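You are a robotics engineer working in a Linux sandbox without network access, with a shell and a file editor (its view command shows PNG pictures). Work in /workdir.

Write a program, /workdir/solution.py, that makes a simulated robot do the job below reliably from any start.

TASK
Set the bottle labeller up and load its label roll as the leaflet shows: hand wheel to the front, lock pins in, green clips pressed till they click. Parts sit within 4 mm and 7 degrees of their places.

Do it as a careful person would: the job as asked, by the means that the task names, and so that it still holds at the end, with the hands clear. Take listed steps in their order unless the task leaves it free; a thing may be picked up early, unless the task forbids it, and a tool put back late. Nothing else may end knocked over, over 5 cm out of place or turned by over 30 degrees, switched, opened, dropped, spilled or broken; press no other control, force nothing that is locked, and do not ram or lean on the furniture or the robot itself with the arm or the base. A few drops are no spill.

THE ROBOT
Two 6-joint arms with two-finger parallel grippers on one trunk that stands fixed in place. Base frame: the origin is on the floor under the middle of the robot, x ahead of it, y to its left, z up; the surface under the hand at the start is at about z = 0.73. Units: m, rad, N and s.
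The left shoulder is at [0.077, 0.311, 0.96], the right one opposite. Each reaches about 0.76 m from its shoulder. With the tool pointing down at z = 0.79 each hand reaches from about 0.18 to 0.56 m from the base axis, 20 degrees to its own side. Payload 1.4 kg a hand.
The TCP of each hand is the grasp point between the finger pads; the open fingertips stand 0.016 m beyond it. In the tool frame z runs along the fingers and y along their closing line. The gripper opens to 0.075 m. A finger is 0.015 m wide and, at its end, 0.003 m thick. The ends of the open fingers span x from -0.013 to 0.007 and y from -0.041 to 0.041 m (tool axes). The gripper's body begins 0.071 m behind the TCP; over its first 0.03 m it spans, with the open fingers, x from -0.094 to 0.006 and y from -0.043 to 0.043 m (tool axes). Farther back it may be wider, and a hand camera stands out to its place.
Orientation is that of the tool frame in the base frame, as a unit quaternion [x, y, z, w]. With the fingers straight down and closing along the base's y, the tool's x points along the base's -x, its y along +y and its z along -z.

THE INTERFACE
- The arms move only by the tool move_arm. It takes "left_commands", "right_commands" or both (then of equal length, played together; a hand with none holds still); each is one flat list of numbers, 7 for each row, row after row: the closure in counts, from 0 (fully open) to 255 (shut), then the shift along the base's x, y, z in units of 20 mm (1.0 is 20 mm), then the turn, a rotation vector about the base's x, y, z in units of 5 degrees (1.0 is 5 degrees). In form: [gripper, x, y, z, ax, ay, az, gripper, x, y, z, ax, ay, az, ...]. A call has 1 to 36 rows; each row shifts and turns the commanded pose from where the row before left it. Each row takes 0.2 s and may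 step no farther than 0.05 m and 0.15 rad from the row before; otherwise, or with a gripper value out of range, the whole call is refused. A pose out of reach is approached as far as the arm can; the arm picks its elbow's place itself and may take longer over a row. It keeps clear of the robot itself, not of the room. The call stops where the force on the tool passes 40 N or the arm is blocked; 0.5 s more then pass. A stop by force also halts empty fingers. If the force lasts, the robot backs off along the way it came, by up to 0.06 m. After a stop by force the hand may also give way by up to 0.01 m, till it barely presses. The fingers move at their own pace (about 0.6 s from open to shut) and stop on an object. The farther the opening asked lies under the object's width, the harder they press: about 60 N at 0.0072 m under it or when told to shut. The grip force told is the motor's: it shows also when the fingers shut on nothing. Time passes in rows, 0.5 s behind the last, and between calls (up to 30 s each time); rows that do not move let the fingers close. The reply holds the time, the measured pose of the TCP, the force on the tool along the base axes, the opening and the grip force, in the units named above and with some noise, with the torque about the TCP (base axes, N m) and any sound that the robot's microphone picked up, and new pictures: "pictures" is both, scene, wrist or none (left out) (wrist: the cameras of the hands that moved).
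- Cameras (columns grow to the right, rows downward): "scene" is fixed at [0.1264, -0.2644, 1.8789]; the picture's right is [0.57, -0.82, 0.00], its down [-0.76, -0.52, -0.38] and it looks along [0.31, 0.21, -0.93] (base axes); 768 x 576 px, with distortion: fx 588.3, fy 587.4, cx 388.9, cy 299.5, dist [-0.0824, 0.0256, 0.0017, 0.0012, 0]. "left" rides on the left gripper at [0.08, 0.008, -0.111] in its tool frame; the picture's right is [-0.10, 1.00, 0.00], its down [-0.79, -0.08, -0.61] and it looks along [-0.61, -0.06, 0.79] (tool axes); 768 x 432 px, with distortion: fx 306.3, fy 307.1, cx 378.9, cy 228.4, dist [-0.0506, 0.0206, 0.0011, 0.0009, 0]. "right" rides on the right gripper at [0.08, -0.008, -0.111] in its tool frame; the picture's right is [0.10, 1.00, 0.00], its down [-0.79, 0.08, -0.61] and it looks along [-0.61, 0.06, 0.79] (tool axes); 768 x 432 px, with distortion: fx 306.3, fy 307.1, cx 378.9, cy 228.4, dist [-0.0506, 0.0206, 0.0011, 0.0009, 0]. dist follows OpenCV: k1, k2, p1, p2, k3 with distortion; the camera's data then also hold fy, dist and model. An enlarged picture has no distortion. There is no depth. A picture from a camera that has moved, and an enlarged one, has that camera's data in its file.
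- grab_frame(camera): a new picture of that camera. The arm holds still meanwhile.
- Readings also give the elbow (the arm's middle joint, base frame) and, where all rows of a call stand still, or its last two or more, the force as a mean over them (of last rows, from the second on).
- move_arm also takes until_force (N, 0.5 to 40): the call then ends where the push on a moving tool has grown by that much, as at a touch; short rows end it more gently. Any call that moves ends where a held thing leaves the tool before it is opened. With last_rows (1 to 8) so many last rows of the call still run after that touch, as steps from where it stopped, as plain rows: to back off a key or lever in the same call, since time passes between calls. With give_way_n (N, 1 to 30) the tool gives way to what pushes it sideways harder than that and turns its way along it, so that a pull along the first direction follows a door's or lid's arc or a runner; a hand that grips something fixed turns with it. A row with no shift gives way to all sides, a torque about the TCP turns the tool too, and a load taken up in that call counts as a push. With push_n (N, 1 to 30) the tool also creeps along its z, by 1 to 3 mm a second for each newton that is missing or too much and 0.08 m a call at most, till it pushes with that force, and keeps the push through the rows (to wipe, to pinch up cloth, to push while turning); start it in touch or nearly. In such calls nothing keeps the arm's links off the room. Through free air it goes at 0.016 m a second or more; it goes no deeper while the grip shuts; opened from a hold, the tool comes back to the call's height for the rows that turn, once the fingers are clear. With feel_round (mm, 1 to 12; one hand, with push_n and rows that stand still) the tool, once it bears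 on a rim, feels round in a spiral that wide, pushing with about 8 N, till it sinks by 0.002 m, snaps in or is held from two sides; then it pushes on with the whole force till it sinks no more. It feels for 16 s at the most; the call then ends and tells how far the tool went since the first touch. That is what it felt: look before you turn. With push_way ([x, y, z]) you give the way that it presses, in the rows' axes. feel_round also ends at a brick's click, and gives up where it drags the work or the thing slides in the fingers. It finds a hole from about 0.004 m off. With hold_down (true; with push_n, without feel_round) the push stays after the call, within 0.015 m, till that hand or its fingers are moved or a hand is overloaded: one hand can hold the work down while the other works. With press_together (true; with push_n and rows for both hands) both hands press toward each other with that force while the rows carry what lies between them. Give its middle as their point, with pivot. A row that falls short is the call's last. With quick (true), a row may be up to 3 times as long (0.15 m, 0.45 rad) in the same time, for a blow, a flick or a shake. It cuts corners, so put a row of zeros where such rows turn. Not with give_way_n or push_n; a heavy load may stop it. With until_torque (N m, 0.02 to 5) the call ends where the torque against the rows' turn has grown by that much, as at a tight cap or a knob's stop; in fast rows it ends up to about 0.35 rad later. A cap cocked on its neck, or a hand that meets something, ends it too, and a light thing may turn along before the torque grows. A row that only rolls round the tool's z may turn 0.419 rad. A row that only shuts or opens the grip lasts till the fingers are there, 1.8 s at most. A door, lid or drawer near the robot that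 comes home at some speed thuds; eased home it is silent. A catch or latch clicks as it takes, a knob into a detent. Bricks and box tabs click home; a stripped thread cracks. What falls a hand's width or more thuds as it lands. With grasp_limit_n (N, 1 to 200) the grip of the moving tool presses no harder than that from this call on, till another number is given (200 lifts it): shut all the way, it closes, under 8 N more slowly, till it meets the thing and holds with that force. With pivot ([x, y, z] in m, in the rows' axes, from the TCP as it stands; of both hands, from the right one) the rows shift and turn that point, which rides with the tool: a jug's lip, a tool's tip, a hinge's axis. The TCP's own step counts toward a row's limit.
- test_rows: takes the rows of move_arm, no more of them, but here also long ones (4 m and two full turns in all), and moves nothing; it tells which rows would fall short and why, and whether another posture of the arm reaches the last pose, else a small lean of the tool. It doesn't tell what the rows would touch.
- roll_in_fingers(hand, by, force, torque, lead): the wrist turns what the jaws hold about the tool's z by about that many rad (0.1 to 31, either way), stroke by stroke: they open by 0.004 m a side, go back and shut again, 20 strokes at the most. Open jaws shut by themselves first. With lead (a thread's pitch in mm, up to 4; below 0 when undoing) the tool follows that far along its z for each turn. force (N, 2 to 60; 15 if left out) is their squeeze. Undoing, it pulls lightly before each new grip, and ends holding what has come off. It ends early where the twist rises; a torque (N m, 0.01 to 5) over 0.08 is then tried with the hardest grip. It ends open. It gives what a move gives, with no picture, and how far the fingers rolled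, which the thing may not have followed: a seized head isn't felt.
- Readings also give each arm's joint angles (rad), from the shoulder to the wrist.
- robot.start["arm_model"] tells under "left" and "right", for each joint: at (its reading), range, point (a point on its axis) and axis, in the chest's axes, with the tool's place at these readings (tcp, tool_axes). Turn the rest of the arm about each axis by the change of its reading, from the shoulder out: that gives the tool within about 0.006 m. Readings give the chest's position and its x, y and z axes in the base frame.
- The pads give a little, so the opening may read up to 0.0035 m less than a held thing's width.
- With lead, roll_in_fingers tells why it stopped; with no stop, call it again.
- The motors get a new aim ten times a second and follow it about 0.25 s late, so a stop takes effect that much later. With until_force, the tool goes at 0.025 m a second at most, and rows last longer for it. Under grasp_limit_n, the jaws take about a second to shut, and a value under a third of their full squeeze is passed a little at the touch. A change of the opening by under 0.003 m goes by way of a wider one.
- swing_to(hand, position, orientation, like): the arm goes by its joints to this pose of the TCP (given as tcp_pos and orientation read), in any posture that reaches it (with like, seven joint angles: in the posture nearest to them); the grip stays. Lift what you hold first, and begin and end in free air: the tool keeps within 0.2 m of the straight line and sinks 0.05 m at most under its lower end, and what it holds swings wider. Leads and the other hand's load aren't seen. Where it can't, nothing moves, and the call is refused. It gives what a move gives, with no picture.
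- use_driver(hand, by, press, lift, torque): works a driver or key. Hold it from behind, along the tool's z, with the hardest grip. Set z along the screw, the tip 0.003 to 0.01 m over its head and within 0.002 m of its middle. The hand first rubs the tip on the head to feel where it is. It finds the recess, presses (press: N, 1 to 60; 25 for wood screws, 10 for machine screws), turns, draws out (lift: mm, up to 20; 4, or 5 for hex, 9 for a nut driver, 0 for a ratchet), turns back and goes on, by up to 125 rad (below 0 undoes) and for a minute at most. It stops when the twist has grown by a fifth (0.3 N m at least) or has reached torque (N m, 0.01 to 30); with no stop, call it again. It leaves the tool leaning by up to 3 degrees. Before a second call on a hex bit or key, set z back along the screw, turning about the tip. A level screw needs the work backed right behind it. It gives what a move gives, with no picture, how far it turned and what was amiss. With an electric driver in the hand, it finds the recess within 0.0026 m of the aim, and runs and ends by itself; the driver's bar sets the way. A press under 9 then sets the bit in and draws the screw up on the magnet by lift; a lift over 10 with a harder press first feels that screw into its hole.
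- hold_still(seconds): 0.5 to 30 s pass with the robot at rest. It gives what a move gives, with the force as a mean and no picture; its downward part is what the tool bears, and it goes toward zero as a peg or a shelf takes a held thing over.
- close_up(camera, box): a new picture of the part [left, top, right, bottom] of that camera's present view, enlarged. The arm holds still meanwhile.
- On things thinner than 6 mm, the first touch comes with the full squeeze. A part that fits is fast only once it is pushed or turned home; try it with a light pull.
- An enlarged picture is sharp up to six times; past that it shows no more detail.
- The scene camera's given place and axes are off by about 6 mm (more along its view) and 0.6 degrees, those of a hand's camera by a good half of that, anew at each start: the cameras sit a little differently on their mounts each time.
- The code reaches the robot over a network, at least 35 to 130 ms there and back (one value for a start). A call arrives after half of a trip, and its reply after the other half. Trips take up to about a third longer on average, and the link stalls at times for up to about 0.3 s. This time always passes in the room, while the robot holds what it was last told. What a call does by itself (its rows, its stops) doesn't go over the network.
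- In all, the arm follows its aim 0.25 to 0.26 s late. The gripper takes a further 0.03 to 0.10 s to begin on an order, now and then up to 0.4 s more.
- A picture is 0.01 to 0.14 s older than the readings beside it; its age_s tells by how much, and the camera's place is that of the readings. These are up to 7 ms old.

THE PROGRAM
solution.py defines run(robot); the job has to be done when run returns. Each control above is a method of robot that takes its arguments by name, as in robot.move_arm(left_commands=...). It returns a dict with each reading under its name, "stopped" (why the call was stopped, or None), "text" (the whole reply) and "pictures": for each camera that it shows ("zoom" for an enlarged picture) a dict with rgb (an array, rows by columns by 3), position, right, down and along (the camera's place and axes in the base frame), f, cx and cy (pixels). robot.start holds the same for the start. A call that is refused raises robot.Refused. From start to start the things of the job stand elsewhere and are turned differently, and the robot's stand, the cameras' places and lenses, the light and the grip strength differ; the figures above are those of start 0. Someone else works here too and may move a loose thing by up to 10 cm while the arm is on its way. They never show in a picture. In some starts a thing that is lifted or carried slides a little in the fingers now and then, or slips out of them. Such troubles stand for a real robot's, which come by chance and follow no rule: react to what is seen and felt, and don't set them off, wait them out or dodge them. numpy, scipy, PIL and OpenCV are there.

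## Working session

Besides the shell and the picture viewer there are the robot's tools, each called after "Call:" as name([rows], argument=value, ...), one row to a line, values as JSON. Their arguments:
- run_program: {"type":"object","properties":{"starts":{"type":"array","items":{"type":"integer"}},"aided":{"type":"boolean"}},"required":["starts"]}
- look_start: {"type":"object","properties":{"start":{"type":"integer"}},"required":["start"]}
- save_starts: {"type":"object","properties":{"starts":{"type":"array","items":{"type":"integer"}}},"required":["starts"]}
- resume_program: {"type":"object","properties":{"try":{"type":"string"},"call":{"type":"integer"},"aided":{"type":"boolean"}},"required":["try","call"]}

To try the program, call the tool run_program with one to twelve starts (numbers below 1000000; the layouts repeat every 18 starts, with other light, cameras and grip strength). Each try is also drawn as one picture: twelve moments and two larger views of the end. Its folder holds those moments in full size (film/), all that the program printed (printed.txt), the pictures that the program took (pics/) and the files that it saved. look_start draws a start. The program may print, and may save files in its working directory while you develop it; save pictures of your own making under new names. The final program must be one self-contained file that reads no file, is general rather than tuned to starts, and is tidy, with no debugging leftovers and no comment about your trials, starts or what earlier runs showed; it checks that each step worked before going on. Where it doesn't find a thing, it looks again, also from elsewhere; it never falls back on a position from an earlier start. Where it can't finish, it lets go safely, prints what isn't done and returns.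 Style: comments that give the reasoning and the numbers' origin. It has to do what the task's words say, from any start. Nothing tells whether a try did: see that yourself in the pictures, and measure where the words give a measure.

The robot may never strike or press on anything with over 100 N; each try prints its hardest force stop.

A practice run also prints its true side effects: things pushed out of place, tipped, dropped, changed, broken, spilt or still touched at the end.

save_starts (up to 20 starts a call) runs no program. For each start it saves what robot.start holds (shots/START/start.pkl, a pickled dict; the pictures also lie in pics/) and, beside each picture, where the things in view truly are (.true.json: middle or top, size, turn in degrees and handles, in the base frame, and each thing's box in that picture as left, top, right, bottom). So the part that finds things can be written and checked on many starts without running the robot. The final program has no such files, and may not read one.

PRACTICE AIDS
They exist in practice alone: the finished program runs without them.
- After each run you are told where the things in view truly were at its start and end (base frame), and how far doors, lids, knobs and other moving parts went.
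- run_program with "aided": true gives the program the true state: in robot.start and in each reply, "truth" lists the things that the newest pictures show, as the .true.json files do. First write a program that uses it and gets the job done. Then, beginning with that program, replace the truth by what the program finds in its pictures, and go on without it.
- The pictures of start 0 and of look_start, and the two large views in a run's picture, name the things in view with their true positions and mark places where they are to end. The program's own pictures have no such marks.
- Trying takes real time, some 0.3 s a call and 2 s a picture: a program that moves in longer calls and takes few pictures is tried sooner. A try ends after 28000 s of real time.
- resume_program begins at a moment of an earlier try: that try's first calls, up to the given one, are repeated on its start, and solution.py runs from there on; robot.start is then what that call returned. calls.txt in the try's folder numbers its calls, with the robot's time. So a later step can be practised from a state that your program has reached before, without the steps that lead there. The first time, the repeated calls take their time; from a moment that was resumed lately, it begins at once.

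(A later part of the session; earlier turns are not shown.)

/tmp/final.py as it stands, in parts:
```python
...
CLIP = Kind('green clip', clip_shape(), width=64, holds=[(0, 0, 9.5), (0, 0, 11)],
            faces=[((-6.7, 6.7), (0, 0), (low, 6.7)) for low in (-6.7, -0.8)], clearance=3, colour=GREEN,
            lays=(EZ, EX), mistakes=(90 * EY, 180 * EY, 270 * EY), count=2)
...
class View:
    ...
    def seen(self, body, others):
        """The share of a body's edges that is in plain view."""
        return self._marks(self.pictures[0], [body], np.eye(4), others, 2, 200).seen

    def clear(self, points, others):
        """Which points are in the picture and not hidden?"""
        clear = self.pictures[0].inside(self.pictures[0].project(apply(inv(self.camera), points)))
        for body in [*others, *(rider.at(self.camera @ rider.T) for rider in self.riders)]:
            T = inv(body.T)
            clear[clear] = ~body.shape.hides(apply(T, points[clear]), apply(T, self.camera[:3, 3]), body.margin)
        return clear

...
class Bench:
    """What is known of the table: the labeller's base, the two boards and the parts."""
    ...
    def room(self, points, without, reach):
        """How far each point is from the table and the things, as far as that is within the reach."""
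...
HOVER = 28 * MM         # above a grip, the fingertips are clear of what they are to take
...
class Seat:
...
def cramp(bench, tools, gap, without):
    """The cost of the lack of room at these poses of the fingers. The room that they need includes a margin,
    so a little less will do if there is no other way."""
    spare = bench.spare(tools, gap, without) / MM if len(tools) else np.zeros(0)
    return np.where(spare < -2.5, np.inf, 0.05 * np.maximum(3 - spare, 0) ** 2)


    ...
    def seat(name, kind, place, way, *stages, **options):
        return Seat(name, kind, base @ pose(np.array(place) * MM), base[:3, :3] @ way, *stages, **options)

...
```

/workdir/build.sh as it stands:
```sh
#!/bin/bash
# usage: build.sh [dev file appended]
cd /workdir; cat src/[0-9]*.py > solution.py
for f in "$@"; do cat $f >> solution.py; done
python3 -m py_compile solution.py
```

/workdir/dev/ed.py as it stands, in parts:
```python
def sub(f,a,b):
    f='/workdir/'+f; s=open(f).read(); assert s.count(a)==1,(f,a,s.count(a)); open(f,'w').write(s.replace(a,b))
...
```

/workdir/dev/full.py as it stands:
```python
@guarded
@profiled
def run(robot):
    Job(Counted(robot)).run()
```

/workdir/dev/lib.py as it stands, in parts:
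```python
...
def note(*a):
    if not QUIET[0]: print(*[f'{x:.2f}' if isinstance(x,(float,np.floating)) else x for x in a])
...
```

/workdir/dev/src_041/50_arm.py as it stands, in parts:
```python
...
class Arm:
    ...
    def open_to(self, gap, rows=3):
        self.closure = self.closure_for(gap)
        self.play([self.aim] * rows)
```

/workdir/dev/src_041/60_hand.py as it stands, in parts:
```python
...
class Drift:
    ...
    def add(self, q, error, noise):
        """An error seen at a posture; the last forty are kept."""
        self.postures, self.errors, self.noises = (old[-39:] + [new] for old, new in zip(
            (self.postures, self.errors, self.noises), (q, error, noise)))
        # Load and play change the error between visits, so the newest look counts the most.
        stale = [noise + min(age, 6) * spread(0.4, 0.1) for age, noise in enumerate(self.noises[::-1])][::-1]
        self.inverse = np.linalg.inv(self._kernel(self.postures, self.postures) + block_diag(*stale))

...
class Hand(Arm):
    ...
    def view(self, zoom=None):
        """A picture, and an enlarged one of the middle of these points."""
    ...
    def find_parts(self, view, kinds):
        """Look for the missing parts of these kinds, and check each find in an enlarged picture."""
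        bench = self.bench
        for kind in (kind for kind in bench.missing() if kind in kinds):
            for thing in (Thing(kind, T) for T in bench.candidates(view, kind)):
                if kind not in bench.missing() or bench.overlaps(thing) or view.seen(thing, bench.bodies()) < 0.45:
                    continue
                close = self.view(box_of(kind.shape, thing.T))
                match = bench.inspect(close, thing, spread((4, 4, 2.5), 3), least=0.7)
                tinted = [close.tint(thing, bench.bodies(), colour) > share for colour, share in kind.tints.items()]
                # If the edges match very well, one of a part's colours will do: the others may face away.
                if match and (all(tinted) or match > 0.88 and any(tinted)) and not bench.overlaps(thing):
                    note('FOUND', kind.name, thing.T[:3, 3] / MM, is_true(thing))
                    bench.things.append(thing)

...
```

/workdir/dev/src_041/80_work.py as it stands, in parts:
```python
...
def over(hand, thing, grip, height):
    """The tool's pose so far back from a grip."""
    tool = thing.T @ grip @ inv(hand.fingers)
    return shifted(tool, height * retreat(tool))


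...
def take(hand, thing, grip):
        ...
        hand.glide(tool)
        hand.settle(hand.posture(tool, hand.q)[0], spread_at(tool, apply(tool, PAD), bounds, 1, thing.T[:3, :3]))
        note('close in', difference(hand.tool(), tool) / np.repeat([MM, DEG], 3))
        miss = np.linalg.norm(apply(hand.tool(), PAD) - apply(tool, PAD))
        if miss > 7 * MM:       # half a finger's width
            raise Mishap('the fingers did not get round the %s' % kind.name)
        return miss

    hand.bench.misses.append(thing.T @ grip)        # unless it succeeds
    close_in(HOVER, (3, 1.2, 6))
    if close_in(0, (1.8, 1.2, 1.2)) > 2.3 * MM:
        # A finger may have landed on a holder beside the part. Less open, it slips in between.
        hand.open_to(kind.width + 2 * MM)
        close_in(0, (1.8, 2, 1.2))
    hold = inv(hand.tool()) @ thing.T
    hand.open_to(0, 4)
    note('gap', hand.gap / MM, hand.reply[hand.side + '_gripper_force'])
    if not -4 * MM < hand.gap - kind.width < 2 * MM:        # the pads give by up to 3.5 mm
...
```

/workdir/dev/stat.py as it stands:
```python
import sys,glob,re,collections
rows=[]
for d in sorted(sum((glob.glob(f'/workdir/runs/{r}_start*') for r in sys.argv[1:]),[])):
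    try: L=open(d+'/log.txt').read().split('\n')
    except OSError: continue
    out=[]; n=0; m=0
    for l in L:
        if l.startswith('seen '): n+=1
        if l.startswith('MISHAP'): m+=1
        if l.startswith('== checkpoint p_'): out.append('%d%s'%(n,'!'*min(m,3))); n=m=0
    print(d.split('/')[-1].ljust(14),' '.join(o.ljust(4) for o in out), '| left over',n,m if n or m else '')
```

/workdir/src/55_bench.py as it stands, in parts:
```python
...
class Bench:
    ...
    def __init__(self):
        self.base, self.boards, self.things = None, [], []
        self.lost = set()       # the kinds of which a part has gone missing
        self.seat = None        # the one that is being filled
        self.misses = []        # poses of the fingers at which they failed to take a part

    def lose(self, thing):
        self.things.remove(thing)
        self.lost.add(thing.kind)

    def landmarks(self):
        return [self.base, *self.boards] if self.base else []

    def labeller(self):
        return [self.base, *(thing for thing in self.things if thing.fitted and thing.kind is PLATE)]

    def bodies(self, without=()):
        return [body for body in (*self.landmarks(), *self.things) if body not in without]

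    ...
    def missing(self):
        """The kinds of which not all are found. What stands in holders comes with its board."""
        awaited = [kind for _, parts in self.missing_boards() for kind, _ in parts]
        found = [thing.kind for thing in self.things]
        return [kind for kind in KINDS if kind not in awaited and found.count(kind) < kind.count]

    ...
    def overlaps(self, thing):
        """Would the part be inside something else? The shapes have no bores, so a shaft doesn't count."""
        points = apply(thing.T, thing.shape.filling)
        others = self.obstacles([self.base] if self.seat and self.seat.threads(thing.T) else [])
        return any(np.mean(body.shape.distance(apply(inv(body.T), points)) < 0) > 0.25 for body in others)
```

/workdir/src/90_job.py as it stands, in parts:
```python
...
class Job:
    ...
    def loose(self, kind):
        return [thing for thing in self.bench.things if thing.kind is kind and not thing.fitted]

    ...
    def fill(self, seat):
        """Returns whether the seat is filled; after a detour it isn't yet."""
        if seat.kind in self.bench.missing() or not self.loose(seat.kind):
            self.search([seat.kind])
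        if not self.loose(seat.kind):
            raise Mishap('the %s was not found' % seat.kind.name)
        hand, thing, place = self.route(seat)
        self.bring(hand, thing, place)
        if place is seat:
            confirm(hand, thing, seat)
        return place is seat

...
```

```bash
cd /workdir && cp -r src dev/src_043 && PYTHONPATH=dev python3 - <<'E'
from ed import *
sub('src/55_bench.py', """        self.lost = set()       # the kinds of which a part has gone missing
""", """        self.lost = set()       # the kinds of which a part has gone missing
        self.vanished = []      # those parts, where they were last seen
""")
sub('src/55_bench.py', """        self.lost.add(thing.kind)
""", """        self.lost.add(thing.kind)
        self.vanished.append(thing)

    def deceives(self, thing):
        \"\"\"From afar, a fold in a cloth may pass for a part. Has one vanished from this place twice?\"\"\"
        return sum(other.kind is thing.kind and np.linalg.norm((other.T - thing.T)[:3, 3]) < 0.03
                   for other in self.vanished) > 1
""")
sub('src/60_hand.py', """                if kind not in bench.missing() or bench.overlaps(thing) or view.seen(thing, bench.bodies()) < 0.45:
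""", """                if (kind not in bench.missing() or bench.overlaps(thing) or bench.deceives(thing)
                        or view.seen(thing, bench.bodies()) < 0.45):
""")
sub('src/90_job.py', """        if not self.loose(seat.kind):
            raise Mishap""", """        if not self.loose(seat.kind):
            self.bench.vanished.clear()     # it is nowhere else, so it may be there after all
            raise Mishap""")
sub('src/80_work.py', """    hand.bench.misses.append(thing.T @ grip)        # unless it succeeds
""", """    if kind is CLIP:        # on the way down a finger may stray onto its end, so they open fully if there is room
        way = np.array([over(hand, thing, grip, height) @ hand.fingers for height in np.linspace(0, HOVER, 4)])
        wide, planned = (cramp(hand.bench, way, gap, [thing]).sum() for gap in (hand.SPAN, hand.gap))
        note('wide', wide, planned)
        if wide < planned + 0.5:
            hand.open_to(hand.SPAN)
    hand.bench.misses.append(thing.T @ grip)        # unless it succeeds
""")
E
sed -n '/def start_afresh/,$p' src/50_arm.py
```

```text
    def start_afresh(self):
        """A stop sets the robot's aim back to the arm. A pose out of reach leaves it at an unknown place
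        nearby, and as rows are relative, all later aims would be off: so it is set outright."""
        self.aim, self.sag = self.q.copy(), np.zeros(6)
        if not self.reply['stopped']:
            with suppress(Mishap):
                self.read(self.call('swing_to', hand=self.side, position=self.T[:3, 3].tolist(),
                                    orientation=Rotation.from_matrix(self.T[:3, :3]).as_quat().tolist(),
                                    like=np.insert(self.aim, 2, 0).tolist()))

    def follow(self, postures):
        """Through free air, one posture a row. Each aim leads by the dead band, and ends in its middle."""
        path = np.vstack([self.q, postures])
        lead = self.BAND * np.clip(np.diff(path, axis=0) / (0.05 * self.BAND), -1, 1)
        last = path[-1] + self.sag
        if not self.play([*(path[1:] + self.sag + lead), last + lead[-1], last]):
            raise Mishap('the %s arm was stopped on its way' % self.side)
        # Where a joint that moved has come to rest tells how far the load bends it.
        swept = np.abs(path[-1] - path[max(len(path) - 5, 0)]) > self.BAND
        self.sag += 0.5 * swept * np.clip(path[-1] - self.q, -self.BAND, self.BAND)

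    def settle(self, target, tolerance, tries=12):
        """Kick the joints until the tool's pose is within the tolerance (a covariance) of that posture's.
        Each time only those joints are kicked that promise more than their scatter spoils."""
        sag, kick, idle = self.sag.copy(), self.kick.copy(), 0
        for _ in range(tries):
            miss = target - self.q
            H = self.J.T @ np.linalg.solve(tolerance, self.J)
            if miss @ H @ miss < 1:
                return True
            blocks = H * self.SUBSETS[:, None] * self.SUBSETS[:, :, None] + np.eye(6)
            steps = np.linalg.solve(blocks, (self.SUBSETS * (H @ miss))[..., None])[..., 0]
            costs = ((miss - steps) @ H * (miss - steps)).sum(1) + self.SUBSETS @ (self.SCATTER ** 2 * np.diag(H))
            step = steps[costs.argmin()]
            step *= min(1, 8 * MM / np.linalg.norm(self.J[:3] @ step), 0.04 / np.abs(step).max())
            side, before = np.sign(step), self.q
            self.play([before + self.sag + side * self.kick + step, before + self.sag + step])
            # What a joint fell short by moves that edge of its dead band.
            gone = side * (self.q - before)
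            short = np.where(gone < 0.0007, np.maximum(np.abs(step), 0.15 * self.BAND), np.abs(step) - gone)
            short = 0.3 * np.abs(side) * np.clip(short, -0.7 * self.BAND, 0.7 * self.BAND)
            self.sag = np.clip(self.sag + side * short, sag - self.BAND, sag + self.BAND)
            self.kick = np.clip(self.kick + short, 0.7 * self.KICK, 1.5 * self.KICK)
            idle = idle + 1 if (target - self.q) @ H @ (target - self.q) > 0.9 * miss @ H @ miss else 0
            if idle == 5:
                break
        self.sag, self.kick = sag, kick         # something may be in the way, so these kicks taught nothing
        self.relax()
        return False

    def shove(self, postures, force, point, shake=1.0):
        """Through the postures while a point that rides with the tool pushes with this force. The joints
        shake by so many dead bands, which lets chamfers and walls guide the tool."""
        push = self.J.T @ np.r_[force, np.cross(point - self.T[:3, 3], force)] / self.STIFFNESS
        lead = self.BAND * np.clip((postures[-1] - self.q + push) / (0.3 * self.BAND), -1, 1) * (1, 1, 1, 0.5, 0.5, 0.5)
        aims = [q + self.sag + lead + push * min((k + 1) / 3, 1)
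                + shake * self.BAND * self.SHAKE[k % len(self.SHAKE)] for k, q in enumerate(postures)]
        return self.play([*aims, postures[-1] + self.sag + lead + push])

    def relax(self, rows=1):
        """Stop pushing: aim at where the arm is."""
        self.play([self.q + self.sag] * rows)

    def closure_for(self, gap):
        return float(np.clip(255 * (1 - gap / self.SPAN), 0, 255))

    def open_to(self, gap, rows=3):
        self.closure = self.closure_for(gap)
        self.play([self.aim] * rows)
```

```bash
cd /workdir && python3 dev/strip.py /tmp/final.py && ./build.sh dev/aid.py dev/full.py
```

```text
undefined set()
2187 lines
```

Call:
run_program(starts=[183,184,185,186,187,188,189,190,191,192,193,194], aided=true)

```text
start 183: the program ran to its end; ended at 1218 s after 797 calls; force stops 0; side effects: none; picture: runs/044_start183/film.png
truly, at the start (base frame, m): yellow guide disc middle [0.428, 0.287, 0.772], turned -94.0 degrees; yellow guide disc middle [0.508, 0.281, 0.772], turned -94.0 degrees; label roll middle [0.467, 0.175, 0.766], turned 66.0 degrees; blue take-up spool middle [0.37, -0.001, 0.75], turned -44.0 degrees; red lock pin middle [0.619, 0.297, 0.77], turned -94.0 degrees; red lock pin middle [0.615, 0.242, 0.77], turned -94.0 degrees; side plate middle [0.55, -0.48, 0.765], turned -90.0 degrees; side plate middle [0.608, -0.48, 0.765], turned -90.0 degrees; orange drive roller middle [0.394, -0.592, 0.747], turned -54.0 degrees; black roller middle [0.318, -0.442, 0.744], turned 0.0 degrees; white peel plate middle [0.43, -0.373, 0.756], turned -90.0 degrees; green axle clip middle [0.539, -0.345, 0.745], turned 77.0 degrees; green axle clip middle [0.615, -0.351, 0.745], turned 135.0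 degrees; pink cleaning cloth middle [0.43, 0.473, 0.755]; washing tray middle [0.52, 0.47, 0.742], turned -90.0 degrees; reel board middle [0.529, 0.229, 0.748], turned -94.0 degrees
truly, at the end (base frame, m): yellow guide disc middle [0.544, -0.007, 0.814], turned -90.0 degrees; yellow guide disc middle [0.496, -0.007, 0.814], turned -90.0 degrees; label roll middle [0.52, -0.007, 0.814], turned 90.0 degrees; blue take-up spool middle [0.52, -0.09, 0.814], turned -90.0 degrees; red lock pin middle [0.483, -0.09, 0.831], turned -115.0 degrees; red lock pin middle [0.484, -0.006, 0.831], turned -90.0 degrees; side plate middle [0.576, -0.22, 0.767], turned -90.0 degrees; side plate middle [0.464, -0.22, 0.767], turned -90.0 degrees; orange drive roller middle [0.512, -0.248, 0.781], turned -90.0 degrees; black roller middle [0.519, -0.208, 0.781], turned 90.0 degrees; white peel plate middle [0.52, -0.175, 0.781], turned -91.0 degrees; green axle clip middle [0.576, -0.228, 0.797], turned 90.0 degrees; green axle clip middle [0.464, -0.228, 0.797], turned 90.0 degrees; pink cleaning cloth middle [0.43, 0.473, 0.755]; roller board middle [0.489, -0.445, 0.74], turned -90.0 degrees; washing tray middle [0.52, 0.47, 0.742], turned -90.0 degrees

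start 184: the program ran to its end; ended at 1003 s after 698 calls; force stops 0; side effects: none; picture: runs/044_start184/film.png
truly, at the start (base frame, m): yellow guide disc middle [0.427, 0.367, 0.772], turned -88.0 degrees; yellow guide disc middle [0.507, 0.37, 0.772], turned -88.0 degrees; label roll middle [0.495, 0.259, 0.766], turned -50.0 degrees; blue take-up spool middle [0.331, 0.05, 0.75], turned -60.0 degrees; red lock pin middle [0.616, 0.4, 0.77], turned -88.0 degrees; red lock pin middle [0.618, 0.345, 0.77], turned -88.0 degrees; side plate middle [0.55, -0.38, 0.765], turned -90.0 degrees; side plate middle [0.608, -0.38, 0.765], turned -90.0 degrees; orange drive roller middle [0.459, -0.457, 0.752], turned -55.0 degrees; black roller middle [0.372, -0.34, 0.757], turned 90.0 degrees; white peel plate middle [0.43, -0.273, 0.756], turned -90.0 degrees; green axle clip middle [0.55, -0.277, 0.745], turned -90.0 degrees; green axle clip middle [0.608, -0.277, 0.745], turned -90.0 degrees; labeller base middle [0.52, -0.025, 0.782], turned -90.0 degrees; roller board middle [0.49, -0.345, 0.74], turned -90.0 degrees; reel board middle [0.534, 0.321, 0.748], turned -88.0 degrees
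truly, at the end (base frame, m): yellow guide disc middle [0.544, 0.093, 0.814], turned -90.0 degrees; yellow guide disc middle [0.496, 0.093, 0.814], turned -90.0 degrees; label roll middle [0.52, 0.093, 0.814], turned -90.0 degrees; blue take-up spool middle [0.52, 0.01, 0.814], turned -90.0 degrees; red lock pin middle [0.484, 0.093, 0.831], turned -90.0 degrees; red lock pin middle [0.484, 0.01, 0.831], turned -90.0 degrees; side plate middle [0.576, -0.12, 0.767], turned -90.0 degrees; side plate middle [0.464, -0.12, 0.767], turned -90.0 degrees; orange drive roller middle [0.513, -0.148, 0.781], turned -90.0 degrees; black roller middle [0.52, -0.108, 0.781], turned 90.0 degrees; white peel plate middle [0.519, -0.075, 0.781], turned -90.0 degrees; green axle clip middle [0.576, -0.128, 0.797], turned -90.0 degrees; green axle clip middle [0.464, -0.128, 0.797], turned -91.0 degrees; pink cleaning cloth middle [0.43, 0.573, 0.755]; roller board middle [0.49, -0.345, 0.74], turned -90.0 degrees; reel board middle [0.533, 0.321, 0.748], turned -88.0 degrees

start 185: the program ran to its end; ended at 1277 s after 847 calls; force stops 0; side effects: none; picture: runs/044_start185/film.png
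truly, at the start (base frame, m): yellow guide disc middle [0.401, 0.285, 0.772], turned -95.0 degrees; yellow guide disc middle [0.481, 0.278, 0.772], turned -95.0 degrees; label roll middle [0.413, 0.178, 0.766], turned -95.0 degrees; blue take-up spool middle [0.613, 0.184, 0.758], turned 150.0 degrees; red lock pin middle [0.592, 0.294, 0.77], turned -95.0 degrees; red lock pin middle [0.588, 0.24, 0.77], turned -95.0 degrees; side plate middle [0.55, -0.48, 0.765], turned -90.0 degrees; side plate middle [0.608, -0.48, 0.765], turned -90.0 degrees; orange drive roller middle [0.382, -0.59, 0.75], turned -169.0 degrees; black roller middle [0.386, -0.229, 0.744], turned 18.0 degrees; white peel plate middle [0.43, -0.373, 0.756], turned -90.0 degrees; green axle clip middle [0.554, -0.354, 0.745], turned -107.0 degrees; green axle clip middle [0.608, -0.377, 0.745], turned -90.0 degrees; pink cleaning cloth middle [0.43, 0.473, 0.755]; washing tray middle [0.52, 0.47, 0.742], turned -90.0 degrees; reel board middle [0.502, 0.226, 0.748], turned -95.0 degrees
truly, at the end (base frame, m): yellow guide disc middle [0.544, -0.007, 0.814], turned -90.0 degrees; yellow guide disc middle [0.496, -0.007, 0.814], turned -90.0 degrees; label roll middle [0.52, -0.007, 0.814], turned -90.0 degrees; blue take-up spool middle [0.52, -0.09, 0.814], turned 90.0 degrees; red lock pin middle [0.484, -0.09, 0.831], turned -162.0 degrees; red lock pin middle [0.484, -0.007, 0.831], turned -128.0 degrees; side plate middle [0.576, -0.22, 0.767], turned -90.0 degrees; side plate middle [0.464, -0.22, 0.767], turned -90.0 degrees; orange drive roller middle [0.513, -0.248, 0.781], turned -91.0 degrees; black roller middle [0.52, -0.208, 0.781], turned 89.0 degrees; white peel plate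 middle [0.52, -0.175, 0.781], turned -90.0 degrees; green axle clip middle [0.576, -0.228, 0.797], turned -90.0 degrees; green axle clip middle [0.464, -0.228, 0.797], turned -91.0 degrees; roller board middle [0.488, -0.445, 0.74], turned -90.0 degrees; washing tray middle [0.52, 0.47, 0.742], turned -90.0 degrees; reel board middle [0.502, 0.226, 0.748], turned -95.0 degrees

start 186: the program ran to its end; ended at 1088 s after 718 calls; force stops 0; side effects: none; picture: runs/044_start186/film.png
truly, at the start (base frame, m): yellow guide disc middle [0.335, 0.445, 0.772], turned -90.0 degrees; yellow guide disc middle [0.415, 0.445, 0.772], turned -90.0 degrees; label roll middle [0.396, 0.377, 0.766], turned -177.0 degrees; blue take-up spool middle [0.644, 0.354, 0.75], turned -44.0 degrees; red lock pin middle [0.525, 0.47, 0.77], turned -90.0 degrees; red lock pin middle [0.525, 0.415, 0.77], turned -90.0 degrees; side plate middle [0.502, -0.279, 0.765], turned -87.0 degrees; side plate middle [0.56, -0.277, 0.765], turned -87.0 degrees; orange drive roller middle [0.45, -0.384, 0.751], turned 140.0 degrees; black roller middle [0.38, -0.242, 0.76], turned -87.0 degrees; white peel plate middle [0.377, -0.178, 0.756], turned -87.0 degrees; green axle clip middle [0.497, -0.177, 0.745], turned -87.0 degrees; green axle clip middle [0.555, -0.174, 0.745], turned -87.0 degrees; labeller base middle [0.47, 0.075, 0.782], turned -90.0 degrees; reel board middle [0.44, 0.395, 0.748], turned -90.0 degrees; roller board middle [0.44, -0.247, 0.74], turned -87.0 degrees
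truly, at the end (base frame, m): yellow guide disc middle [0.446, 0.193, 0.814], turned -90.0 degrees; yellow guide disc middle [0.494, 0.193, 0.814], turned -90.0 degrees; label roll middle [0.47, 0.193, 0.814], turned 90.0 degrees; blue take-up spool middle [0.47, 0.11, 0.814], turned -90.0 degrees; red lock pin middle [0.434, 0.193, 0.831], turned -54.0 degrees; red lock pin middle [0.434, 0.111, 0.831], turned -54.0 degrees; side plate middle [0.526, -0.02, 0.767], turned -90.0 degrees; side plate middle [0.414, -0.019, 0.767], turned -90.0 degrees; orange drive roller middle [0.463, -0.047, 0.781], turned 90.0 degrees; black roller middle [0.47, -0.008, 0.781], turned -90.0 degrees; white peel plate middle [0.47, 0.025, 0.781], turned -90.0 degrees; green axle clip middle [0.526, -0.028, 0.797], turned -90.0 degrees; green axle clip middle [0.414, -0.027, 0.797], turned -91.0 degrees; reel board middle [0.44, 0.395, 0.748], turned -90.0 degrees; roller board middle [0.44, -0.247, 0.74], turned -87.0 degrees; pink cleaning cloth middle [0.38, 0.673, 0.755]

start 187: the program ran to its end; ended at 1221 s after 802 calls; force stops 0; side effects: none; picture: runs/044_start187/film.png
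truly, at the start (base frame, m): yellow guide disc middle [0.382, 0.361, 0.772], turned -94.0 degrees; yellow guide disc middle [0.462, 0.356, 0.772], turned -94.0 degrees; label roll middle [0.395, 0.255, 0.766], turned -94.0 degrees; blue take-up spool middle [0.515, 0.329, 0.758], turned -166.0 degrees; red lock pin middle [0.573, 0.374, 0.77], turned -94.0 degrees; red lock pin middle [0.57, 0.319, 0.77], turned -94.0 degrees; side plate middle [0.55, -0.38, 0.765], turned -90.0 degrees; side plate middle [0.608, -0.38, 0.765], turned -90.0 degrees; orange drive roller middle [0.41, -0.479, 0.751], turned -25.0 degrees; black roller middle [0.344, -0.177, 0.744], turned -33.0 degrees; white peel plate middle [0.43, -0.273, 0.756], turned -90.0 degrees; green axle clip middle [0.55, -0.277, 0.745], turned -90.0 degrees; green axle clip middle [0.608, -0.277, 0.745], turned -90.0 degrees; labeller base middle [0.52, -0.025, 0.782], turned -90.0 degrees; reel board middle [0.483, 0.305, 0.748], turned -94.0 degrees; roller board middle [0.49, -0.345, 0.74], turned -90.0 degrees
truly, at the end (base frame, m): yellow guide disc middle [0.496, 0.093, 0.814], turned -90.0 degrees; yellow guide disc middle [0.544, 0.093, 0.814], turned -90.0 degrees; label roll middle [0.52, 0.093, 0.814], turned -90.0 degrees; blue take-up spool middle [0.52, 0.01, 0.814], turned -90.0 degrees; red lock pin middle [0.484, 0.01, 0.831], turned -54.0 degrees; red lock pin middle [0.484, 0.094, 0.831], turned -46.0 degrees; side plate middle [0.576, -0.12, 0.767], turned -90.0 degrees; side plate middle [0.464, -0.12, 0.767], turned -90.0 degrees; orange drive roller middle [0.513, -0.148, 0.781], turned -90.0 degrees; black roller middle [0.52, -0.108, 0.781], turned -90.0 degrees; white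 peel plate middle [0.52, -0.075, 0.781], turned -90.0 degrees; green axle clip middle [0.576, -0.128, 0.797], turned -90.0 degrees; green axle clip middle [0.464, -0.128, 0.797], turned -90.0 degrees; pink cleaning cloth middle [0.43, 0.573, 0.755]; roller board middle [0.49, -0.345, 0.74], turned -90.0 degrees; reel board middle [0.483, 0.305, 0.748], turned -94.0 degrees

start 188: the program ran to its end; ended at 1249 s after 816 calls; force stops 0; side effects: none; picture: runs/044_start188/film.png
truly, at the start (base frame, m): yellow guide disc middle [0.389, 0.404, 0.772], turned -90.0 degrees; yellow guide disc middle [0.469, 0.404, 0.772], turned -90.0 degrees; label roll middle [0.447, 0.305, 0.766], turned -97.0 degrees; blue take-up spool middle [0.339, 0.305, 0.754], turned 73.0 degrees; red lock pin middle [0.579, 0.43, 0.77], turned -90.0 degrees; red lock pin middle [0.58, 0.375, 0.77], turned -90.0 degrees; side plate middle [0.55, -0.33, 0.765], turned -90.0 degrees; side plate middle [0.608, -0.33, 0.765], turned -90.0 degrees; orange drive roller middle [0.428, -0.357, 0.76], turned -90.0 degrees; black roller middle [0.47, -0.445, 0.744], turned 66.0 degrees; white peel plate middle [0.43, -0.223, 0.756], turned -90.0 degrees; green axle clip middle [0.55, -0.227, 0.745], turned -90.0 degrees; green axle clip middle [0.608, -0.227, 0.745], turned -90.0 degrees; labeller base middle [0.52, 0.025, 0.782], turned -90.0 degrees; roller board middle [0.49, -0.295, 0.74], turned -90.0 degrees; reel board middle [0.495, 0.355, 0.748], turned -90.0 degrees
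truly, at the end (base frame, m): yellow guide disc middle [0.544, 0.143, 0.814], turned -90.0 degrees; yellow guide disc middle [0.496, 0.143, 0.814], turned -90.0 degrees; label roll middle [0.52, 0.143, 0.814], turned -90.0 degrees; blue take-up spool middle [0.519, 0.06, 0.814], turned 90.0 degrees; red lock pin middle [0.484, 0.143, 0.831], turned -77.0 degrees; red lock pin middle [0.484, 0.06, 0.831], turned -66.0 degrees; side plate middle [0.576, -0.07, 0.767], turned -90.0 degrees; side plate middle [0.464, -0.07, 0.767], turned -90.0 degrees; orange drive roller middle [0.512, -0.098, 0.781], turned -90.0 degrees; black roller middle [0.52, -0.058, 0.781], turned 90.0 degrees; white peel plate middle [0.52, -0.025, 0.781], turned -90.0 degrees; green axle clip middle [0.576, -0.078, 0.797], turned -90.0 degrees; green axle clip middle [0.464, -0.078, 0.797], turned -90.0 degrees; reel board middle [0.495, 0.355, 0.748], turned -90.0 degrees; roller board middle [0.49, -0.295, 0.74], turned -90.0 degrees; pink cleaning cloth middle [0.43, 0.623, 0.755]

start 189: the program ran to its end; ended at 1218 s after 818 calls; force stops 0; side effects: none; picture: runs/044_start189/film.png
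truly, at the start (base frame, m): yellow guide disc middle [0.386, 0.407, 0.772], turned -98.0 degrees; yellow guide disc middle [0.465, 0.395, 0.772], turned -98.0 degrees; label roll middle [0.437, 0.276, 0.766], turned 74.0 degrees; blue take-up spool middle [0.65, 0.424, 0.754], turned 95.0 degrees; red lock pin middle [0.577, 0.404, 0.77], turned -98.0 degrees; red lock pin middle [0.569, 0.349, 0.77], turned -98.0 degrees; side plate middle [0.549, -0.33, 0.765], turned -89.0 degrees; side plate middle [0.607, -0.329, 0.765], turned -89.0 degrees; orange drive roller middle [0.488, -0.449, 0.75], turned 165.0 degrees; black roller middle [0.375, -0.114, 0.744], turned 92.0 degrees; white peel plate middle [0.427, -0.225, 0.756], turned -89.0 degrees; green axle clip middle [0.547, -0.227, 0.745], turned -89.0 degrees; green axle clip middle [0.591, -0.197, 0.745], turned -77.0 degrees; reel board middle [0.482, 0.342, 0.748], turned -98.0 degrees; labeller base middle [0.52, 0.025, 0.782], turned -90.0 degrees; roller board middle [0.489, -0.296, 0.74], turned -89.0 degrees
truly, at the end (base frame, m): yellow guide disc middle [0.544, 0.143, 0.814], turned -90.0 degrees; yellow guide disc middle [0.496, 0.143, 0.814], turned -90.0 degrees; label roll middle [0.52, 0.143, 0.814], turned 90.0 degrees; blue take-up spool middle [0.519, 0.06, 0.814], turned 90.0 degrees; red lock pin middle [0.484, 0.06, 0.831], turned -137.0 degrees; red lock pin middle [0.484, 0.143, 0.831], turned -137.0 degrees; side plate middle [0.576, -0.07, 0.767], turned -90.0 degrees; side plate middle [0.464, -0.07, 0.767], turned -90.0 degrees; orange drive roller middle [0.513, -0.098, 0.781], turned -90.0 degrees; black roller middle [0.52, -0.058, 0.781], turned 90.0 degrees; white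 peel plate middle [0.52, -0.026, 0.781], turned -90.0 degrees; green axle clip middle [0.576, -0.078, 0.797], turned -90.0 degrees; green axle clip middle [0.464, -0.078, 0.797], turned -90.0 degrees; reel board middle [0.482, 0.342, 0.748], turned -98.0 degrees; roller board middle [0.489, -0.296, 0.74], turned -89.0 degrees; pink cleaning cloth middle [0.43, 0.623, 0.755]

start 190: the program ran to its end; ended at 1131 s after 712 calls; force stops 0; side effects: none; picture: runs/044_start190/film.png
truly, at the start (base frame, m): yellow guide disc middle [0.397, 0.367, 0.772], turned -93.0 degrees; yellow guide disc middle [0.477, 0.362, 0.772], turned -93.0 degrees; label roll middle [0.411, 0.261, 0.766], turned -93.0 degrees; blue take-up spool middle [0.351, 0.264, 0.758], turned -6.0 degrees; red lock pin middle [0.588, 0.38, 0.77], turned -93.0 degrees; red lock pin middle [0.585, 0.325, 0.77], turned -93.0 degrees; side plate middle [0.548, -0.378, 0.765], turned -88.0 degrees; side plate middle [0.606, -0.376, 0.765], turned -88.0 degrees; orange drive roller middle [0.358, -0.443, 0.752], turned -138.0 degrees; black roller middle [0.374, -0.115, 0.744], turned 15.0 degrees; white peel plate middle [0.423, -0.276, 0.756], turned -88.0 degrees; green axle clip middle [0.537, -0.264, 0.745], turned -134.0 degrees; green axle clip middle [0.601, -0.273, 0.745], turned -88.0 degrees; labeller base middle [0.52, -0.025, 0.782], turned -90.0 degrees; reel board middle [0.499, 0.311, 0.748], turned -93.0 degrees; roller board middle [0.486, -0.346, 0.74], turned -88.0 degrees
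truly, at the end (base frame, m): yellow guide disc middle [0.544, 0.093, 0.814], turned -90.0 degrees; yellow guide disc middle [0.495, 0.093, 0.814], turned -90.0 degrees; label roll middle [0.52, 0.093, 0.814], turned -90.0 degrees; blue take-up spool middle [0.52, 0.01, 0.814], turned -90.0 degrees; red lock pin middle [0.484, 0.01, 0.831], turned -68.0 degrees; red lock pin middle [0.485, 0.093, 0.831], turned -57.0 degrees; side plate middle [0.576, -0.12, 0.767], turned -90.0 degrees; side plate middle [0.464, -0.12, 0.767], turned -90.0 degrees; orange drive roller middle [0.513, -0.148, 0.781], turned -90.0 degrees; black roller middle [0.52, -0.108, 0.781], turned -90.0 degrees; white peel plate middle [0.521, -0.075, 0.781], turned -90.0 degrees; green axle clip middle [0.576, -0.128, 0.797], turned -90.0 degrees; green axle clip middle [0.464, -0.128, 0.797], turned -90.0 degrees; pink cleaning cloth middle [0.43, 0.573, 0.755]; roller board middle [0.486, -0.346, 0.74], turned -88.0 degrees; reel board middle [0.499, 0.31, 0.748], turned -94.0 degrees

start 191: the program ran to its end; ended at 1384 s after 919 calls; force stops 0; side effects: none; picture: runs/044_start191/film.png
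truly, at the start (base frame, m): yellow guide disc middle [0.386, 0.367, 0.772], turned -88.0 degrees; yellow guide disc middle [0.466, 0.369, 0.772], turned -88.0 degrees; label roll middle [0.468, 0.256, 0.766], turned 88.0 degrees; blue take-up spool middle [0.37, 0.083, 0.75], turned 93.0 degrees; red lock pin middle [0.575, 0.397, 0.77], turned -88.0 degrees; red lock pin middle [0.576, 0.342, 0.77], turned -88.0 degrees; side plate middle [0.55, -0.38, 0.765], turned -90.0 degrees; side plate middle [0.608, -0.38, 0.765], turned -90.0 degrees; orange drive roller middle [0.345, -0.406, 0.752], turned 0.0 degrees; black roller middle [0.516, -0.498, 0.744], turned 96.0 degrees; white peel plate middle [0.43, -0.273, 0.756], turned -90.0 degrees; green axle clip middle [0.539, -0.262, 0.745], turned -127.0 degrees; green axle clip middle [0.608, -0.277, 0.745], turned -90.0 degrees; roller board middle [0.49, -0.345, 0.74], turned -90.0 degrees; pink cleaning cloth middle [0.43, 0.573, 0.755]; reel board middle [0.492, 0.319, 0.748], turned -88.0 degrees
truly, at the end (base frame, m): yellow guide disc middle [0.544, 0.093, 0.814], turned -90.0 degrees; yellow guide disc middle [0.496, 0.093, 0.814], turned -90.0 degrees; label roll middle [0.52, 0.093, 0.814], turned 90.0 degrees; blue take-up spool middle [0.52, 0.01, 0.814], turned 90.0 degrees; red lock pin middle [0.484, 0.093, 0.831], turned -54.0 degrees; red lock pin middle [0.484, 0.01, 0.831], turned -55.0 degrees; side plate middle [0.576, -0.12, 0.767], turned -90.0 degrees; side plate middle [0.464, -0.12, 0.767], turned -90.0 degrees; orange drive roller middle [0.513, -0.148, 0.781], turned -90.0 degrees; black roller middle [0.52, -0.108, 0.781], turned 90.0 degrees; white peel plate middle [0.519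, -0.075, 0.781], turned -90.0 degrees; green axle clip middle [0.576, -0.128, 0.797], turned -90.0 degrees; green axle clip middle [0.464, -0.128, 0.797], turned -90.0 degrees; pink cleaning cloth middle [0.43, 0.573, 0.755]; roller board middle [0.49, -0.345, 0.74], turned -90.0 degrees; reel board middle [0.491, 0.32, 0.748], turned -88.0 degrees

start 192: the program ran to its end; ended at 1309 s after 837 calls; force stops 0; side effects: none; picture: runs/044_start192/film.png
truly, at the start (base frame, m): yellow guide disc middle [0.401, 0.297, 0.772], turned -88.0 degrees; yellow guide disc middle [0.48, 0.3, 0.772], turned -88.0 degrees; label roll middle [0.478, 0.222, 0.766], turned -11.0 degrees; blue take-up spool middle [0.346, 0.193, 0.754], turned 140.0 degrees; red lock pin middle [0.589, 0.329, 0.77], turned -88.0 degrees; red lock pin middle [0.592, 0.274, 0.77], turned -88.0 degrees; side plate middle [0.55, -0.43, 0.765], turned -90.0 degrees; side plate middle [0.608, -0.43, 0.765], turned -90.0 degrees; orange drive roller middle [0.382, -0.423, 0.752], turned -85.0 degrees; black roller middle [0.394, -0.519, 0.744], turned -92.0 degrees; white peel plate middle [0.43, -0.323, 0.756], turned -90.0 degrees; green axle clip middle [0.55, -0.327, 0.745], turned -90.0 degrees; green axle clip middle [0.608, -0.327, 0.745], turned -90.0 degrees; pink cleaning cloth middle [0.43, 0.523, 0.755]; reel board middle [0.507, 0.251, 0.748], turned -88.0 degrees; washing tray middle [0.52, 0.52, 0.742], turned -90.0 degrees
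truly, at the end (base frame, m): yellow guide disc middle [0.544, 0.043, 0.814], turned -90.0 degrees; yellow guide disc middle [0.495, 0.043, 0.814], turned -89.0 degrees; label roll middle [0.52, 0.043, 0.814], turned 90.0 degrees; blue take-up spool middle [0.52, -0.04, 0.814], turned 90.0 degrees; red lock pin middle [0.484, 0.043, 0.831], turned -131.0 degrees; red lock pin middle [0.485, -0.04, 0.831], turned -127.0 degrees; side plate middle [0.576, -0.17, 0.767], turned -90.0 degrees; side plate middle [0.464, -0.169, 0.767], turned -90.0 degrees; orange drive roller middle [0.513, -0.198, 0.781], turned -91.0 degrees; black roller middle [0.52, -0.157, 0.781], turned -90.0 degrees; white peel plate middle [0.519, -0.125, 0.781], turned -90.0 degrees; green axle clip middle [0.576, -0.178, 0.797], turned -90.0 degrees; green axle clip middle [0.464, -0.177, 0.797], turned -90.0 degrees; pink cleaning cloth middle [0.43, 0.523, 0.755]; roller board middle [0.49, -0.395, 0.74], turned -90.0 degrees; reel board middle [0.506, 0.251, 0.748], turned -88.0 degrees

start 193: the program ran to its end; ended at 1306 s after 820 calls; force stops 0; side effects: none; picture: runs/044_start193/film.png
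truly, at the start (base frame, m): yellow guide disc middle [0.387, 0.252, 0.772], turned -89.0 degrees; yellow guide disc middle [0.467, 0.253, 0.772], turned -89.0 degrees; label roll middle [0.409, 0.147, 0.766], turned -89.0 degrees; blue take-up spool middle [0.481, 0.156, 0.758], turned -61.0 degrees; red lock pin middle [0.577, 0.28, 0.77], turned -89.0 degrees; red lock pin middle [0.578, 0.225, 0.77], turned -89.0 degrees; side plate middle [0.536, -0.482, 0.765], turned -88.0 degrees; side plate middle [0.594, -0.48, 0.765], turned -88.0 degrees; orange drive roller middle [0.443, -0.56, 0.752], turned 30.0 degrees; black roller middle [0.363, -0.296, 0.744], turned 176.0 degrees; white peel plate middle [0.413, -0.378, 0.756], turned -88.0 degrees; green axle clip middle [0.533, -0.379, 0.745], turned -88.0 degrees; green axle clip middle [0.591, -0.377, 0.745], turned -88.0 degrees; labeller base middle [0.52, -0.125, 0.782], turned -90.0 degrees; roller board middle [0.475, -0.449, 0.74], turned -88.0 degrees; reel board middle [0.493, 0.203, 0.748], turned -89.0 degrees
truly, at the end (base frame, m): yellow guide disc middle [0.544, -0.007, 0.814], turned -90.0 degrees; yellow guide disc middle [0.496, -0.007, 0.814], turned -90.0 degrees; label roll middle [0.52, -0.007, 0.814], turned -90.0 degrees; blue take-up spool middle [0.52, -0.09, 0.814], turned -90.0 degrees; red lock pin middle [0.484, -0.007, 0.831], turned -28.0 degrees; red lock pin middle [0.484, -0.09, 0.831], turned -19.0 degrees; side plate middle [0.576, -0.22, 0.767], turned -90.0 degrees; side plate middle [0.464, -0.22, 0.767], turned -90.0 degrees; orange drive roller middle [0.513, -0.248, 0.781], turned -90.0 degrees; black roller middle [0.52, -0.208, 0.781], turned 90.0 degrees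; white peel plate middle [0.519, -0.175, 0.781], turned -91.0 degrees; green axle clip middle [0.576, -0.228, 0.797], turned -90.0 degrees; green axle clip middle [0.464, -0.228, 0.797], turned -90.0 degrees; pink cleaning cloth middle [0.43, 0.473, 0.755]; roller board middle [0.475, -0.449, 0.74], turned -88.0 degrees; washing tray middle [0.52, 0.47, 0.742], turned -90.0 degrees

start 194: the program ran to its end; ended at 1061 s after 717 calls; force stops 0; side effects: none; picture: runs/044_start194/film.png
truly, at the start (base frame, m): yellow guide disc middle [0.352, 0.443, 0.772], turned -88.0 degrees; yellow guide disc middle [0.432, 0.446, 0.772], turned -88.0 degrees; label roll middle [0.428, 0.364, 0.766], turned -28.0 degrees; blue take-up spool middle [0.309, 0.193, 0.75], turned 71.0 degrees; red lock pin middle [0.541, 0.474, 0.77], turned -88.0 degrees; red lock pin middle [0.543, 0.419, 0.77], turned -88.0 degrees; side plate middle [0.498, -0.281, 0.765], turned -90.0 degrees; side plate middle [0.556, -0.281, 0.765], turned -90.0 degrees; orange drive roller middle [0.378, -0.37, 0.751], turned -18.0 degrees; black roller middle [0.378, -0.238, 0.76], turned -90.0 degrees; white peel plate middle [0.378, -0.174, 0.756], turned -90.0 degrees; green axle clip middle [0.498, -0.178, 0.745], turned -90.0 degrees; green axle clip middle [0.556, -0.178, 0.745], turned -90.0 degrees; roller board middle [0.438, -0.246, 0.74], turned -90.0 degrees; reel board middle [0.459, 0.396, 0.748], turned -88.0 degrees; pink cleaning cloth middle [0.38, 0.673, 0.755]
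truly, at the end (base frame, m): yellow guide disc middle [0.446, 0.193, 0.814], turned -90.0 degrees; yellow guide disc middle [0.494, 0.193, 0.814], turned -90.0 degrees; label roll middle [0.47, 0.193, 0.814], turned -90.0 degrees; blue take-up spool middle [0.47, 0.11, 0.814], turned 90.0 degrees; red lock pin middle [0.434, 0.194, 0.831], turned -53.0 degrees; red lock pin middle [0.434, 0.111, 0.831], turned -42.0 degrees; side plate middle [0.526, -0.02, 0.767], turned -90.0 degrees; side plate middle [0.414, -0.019, 0.767], turned -90.0 degrees; orange drive roller middle [0.462, -0.048, 0.781], turned -91.0 degrees; black roller middle [0.47, -0.007, 0.781], turned -90.0 degrees; white peel plate middle [0.47, 0.025, 0.781], turned -90.0 degrees; green axle clip middle [0.526, -0.028, 0.797], turned -90.0 degrees; green axle clip middle [0.414, -0.027, 0.797], turned -90.0 degrees; reel board middle [0.458, 0.396, 0.748], turned -88.0 degrees; roller board middle [0.439, -0.246, 0.74], turned -90.0 degrees; pink cleaning cloth middle [0.38, 0.673, 0.755]
```

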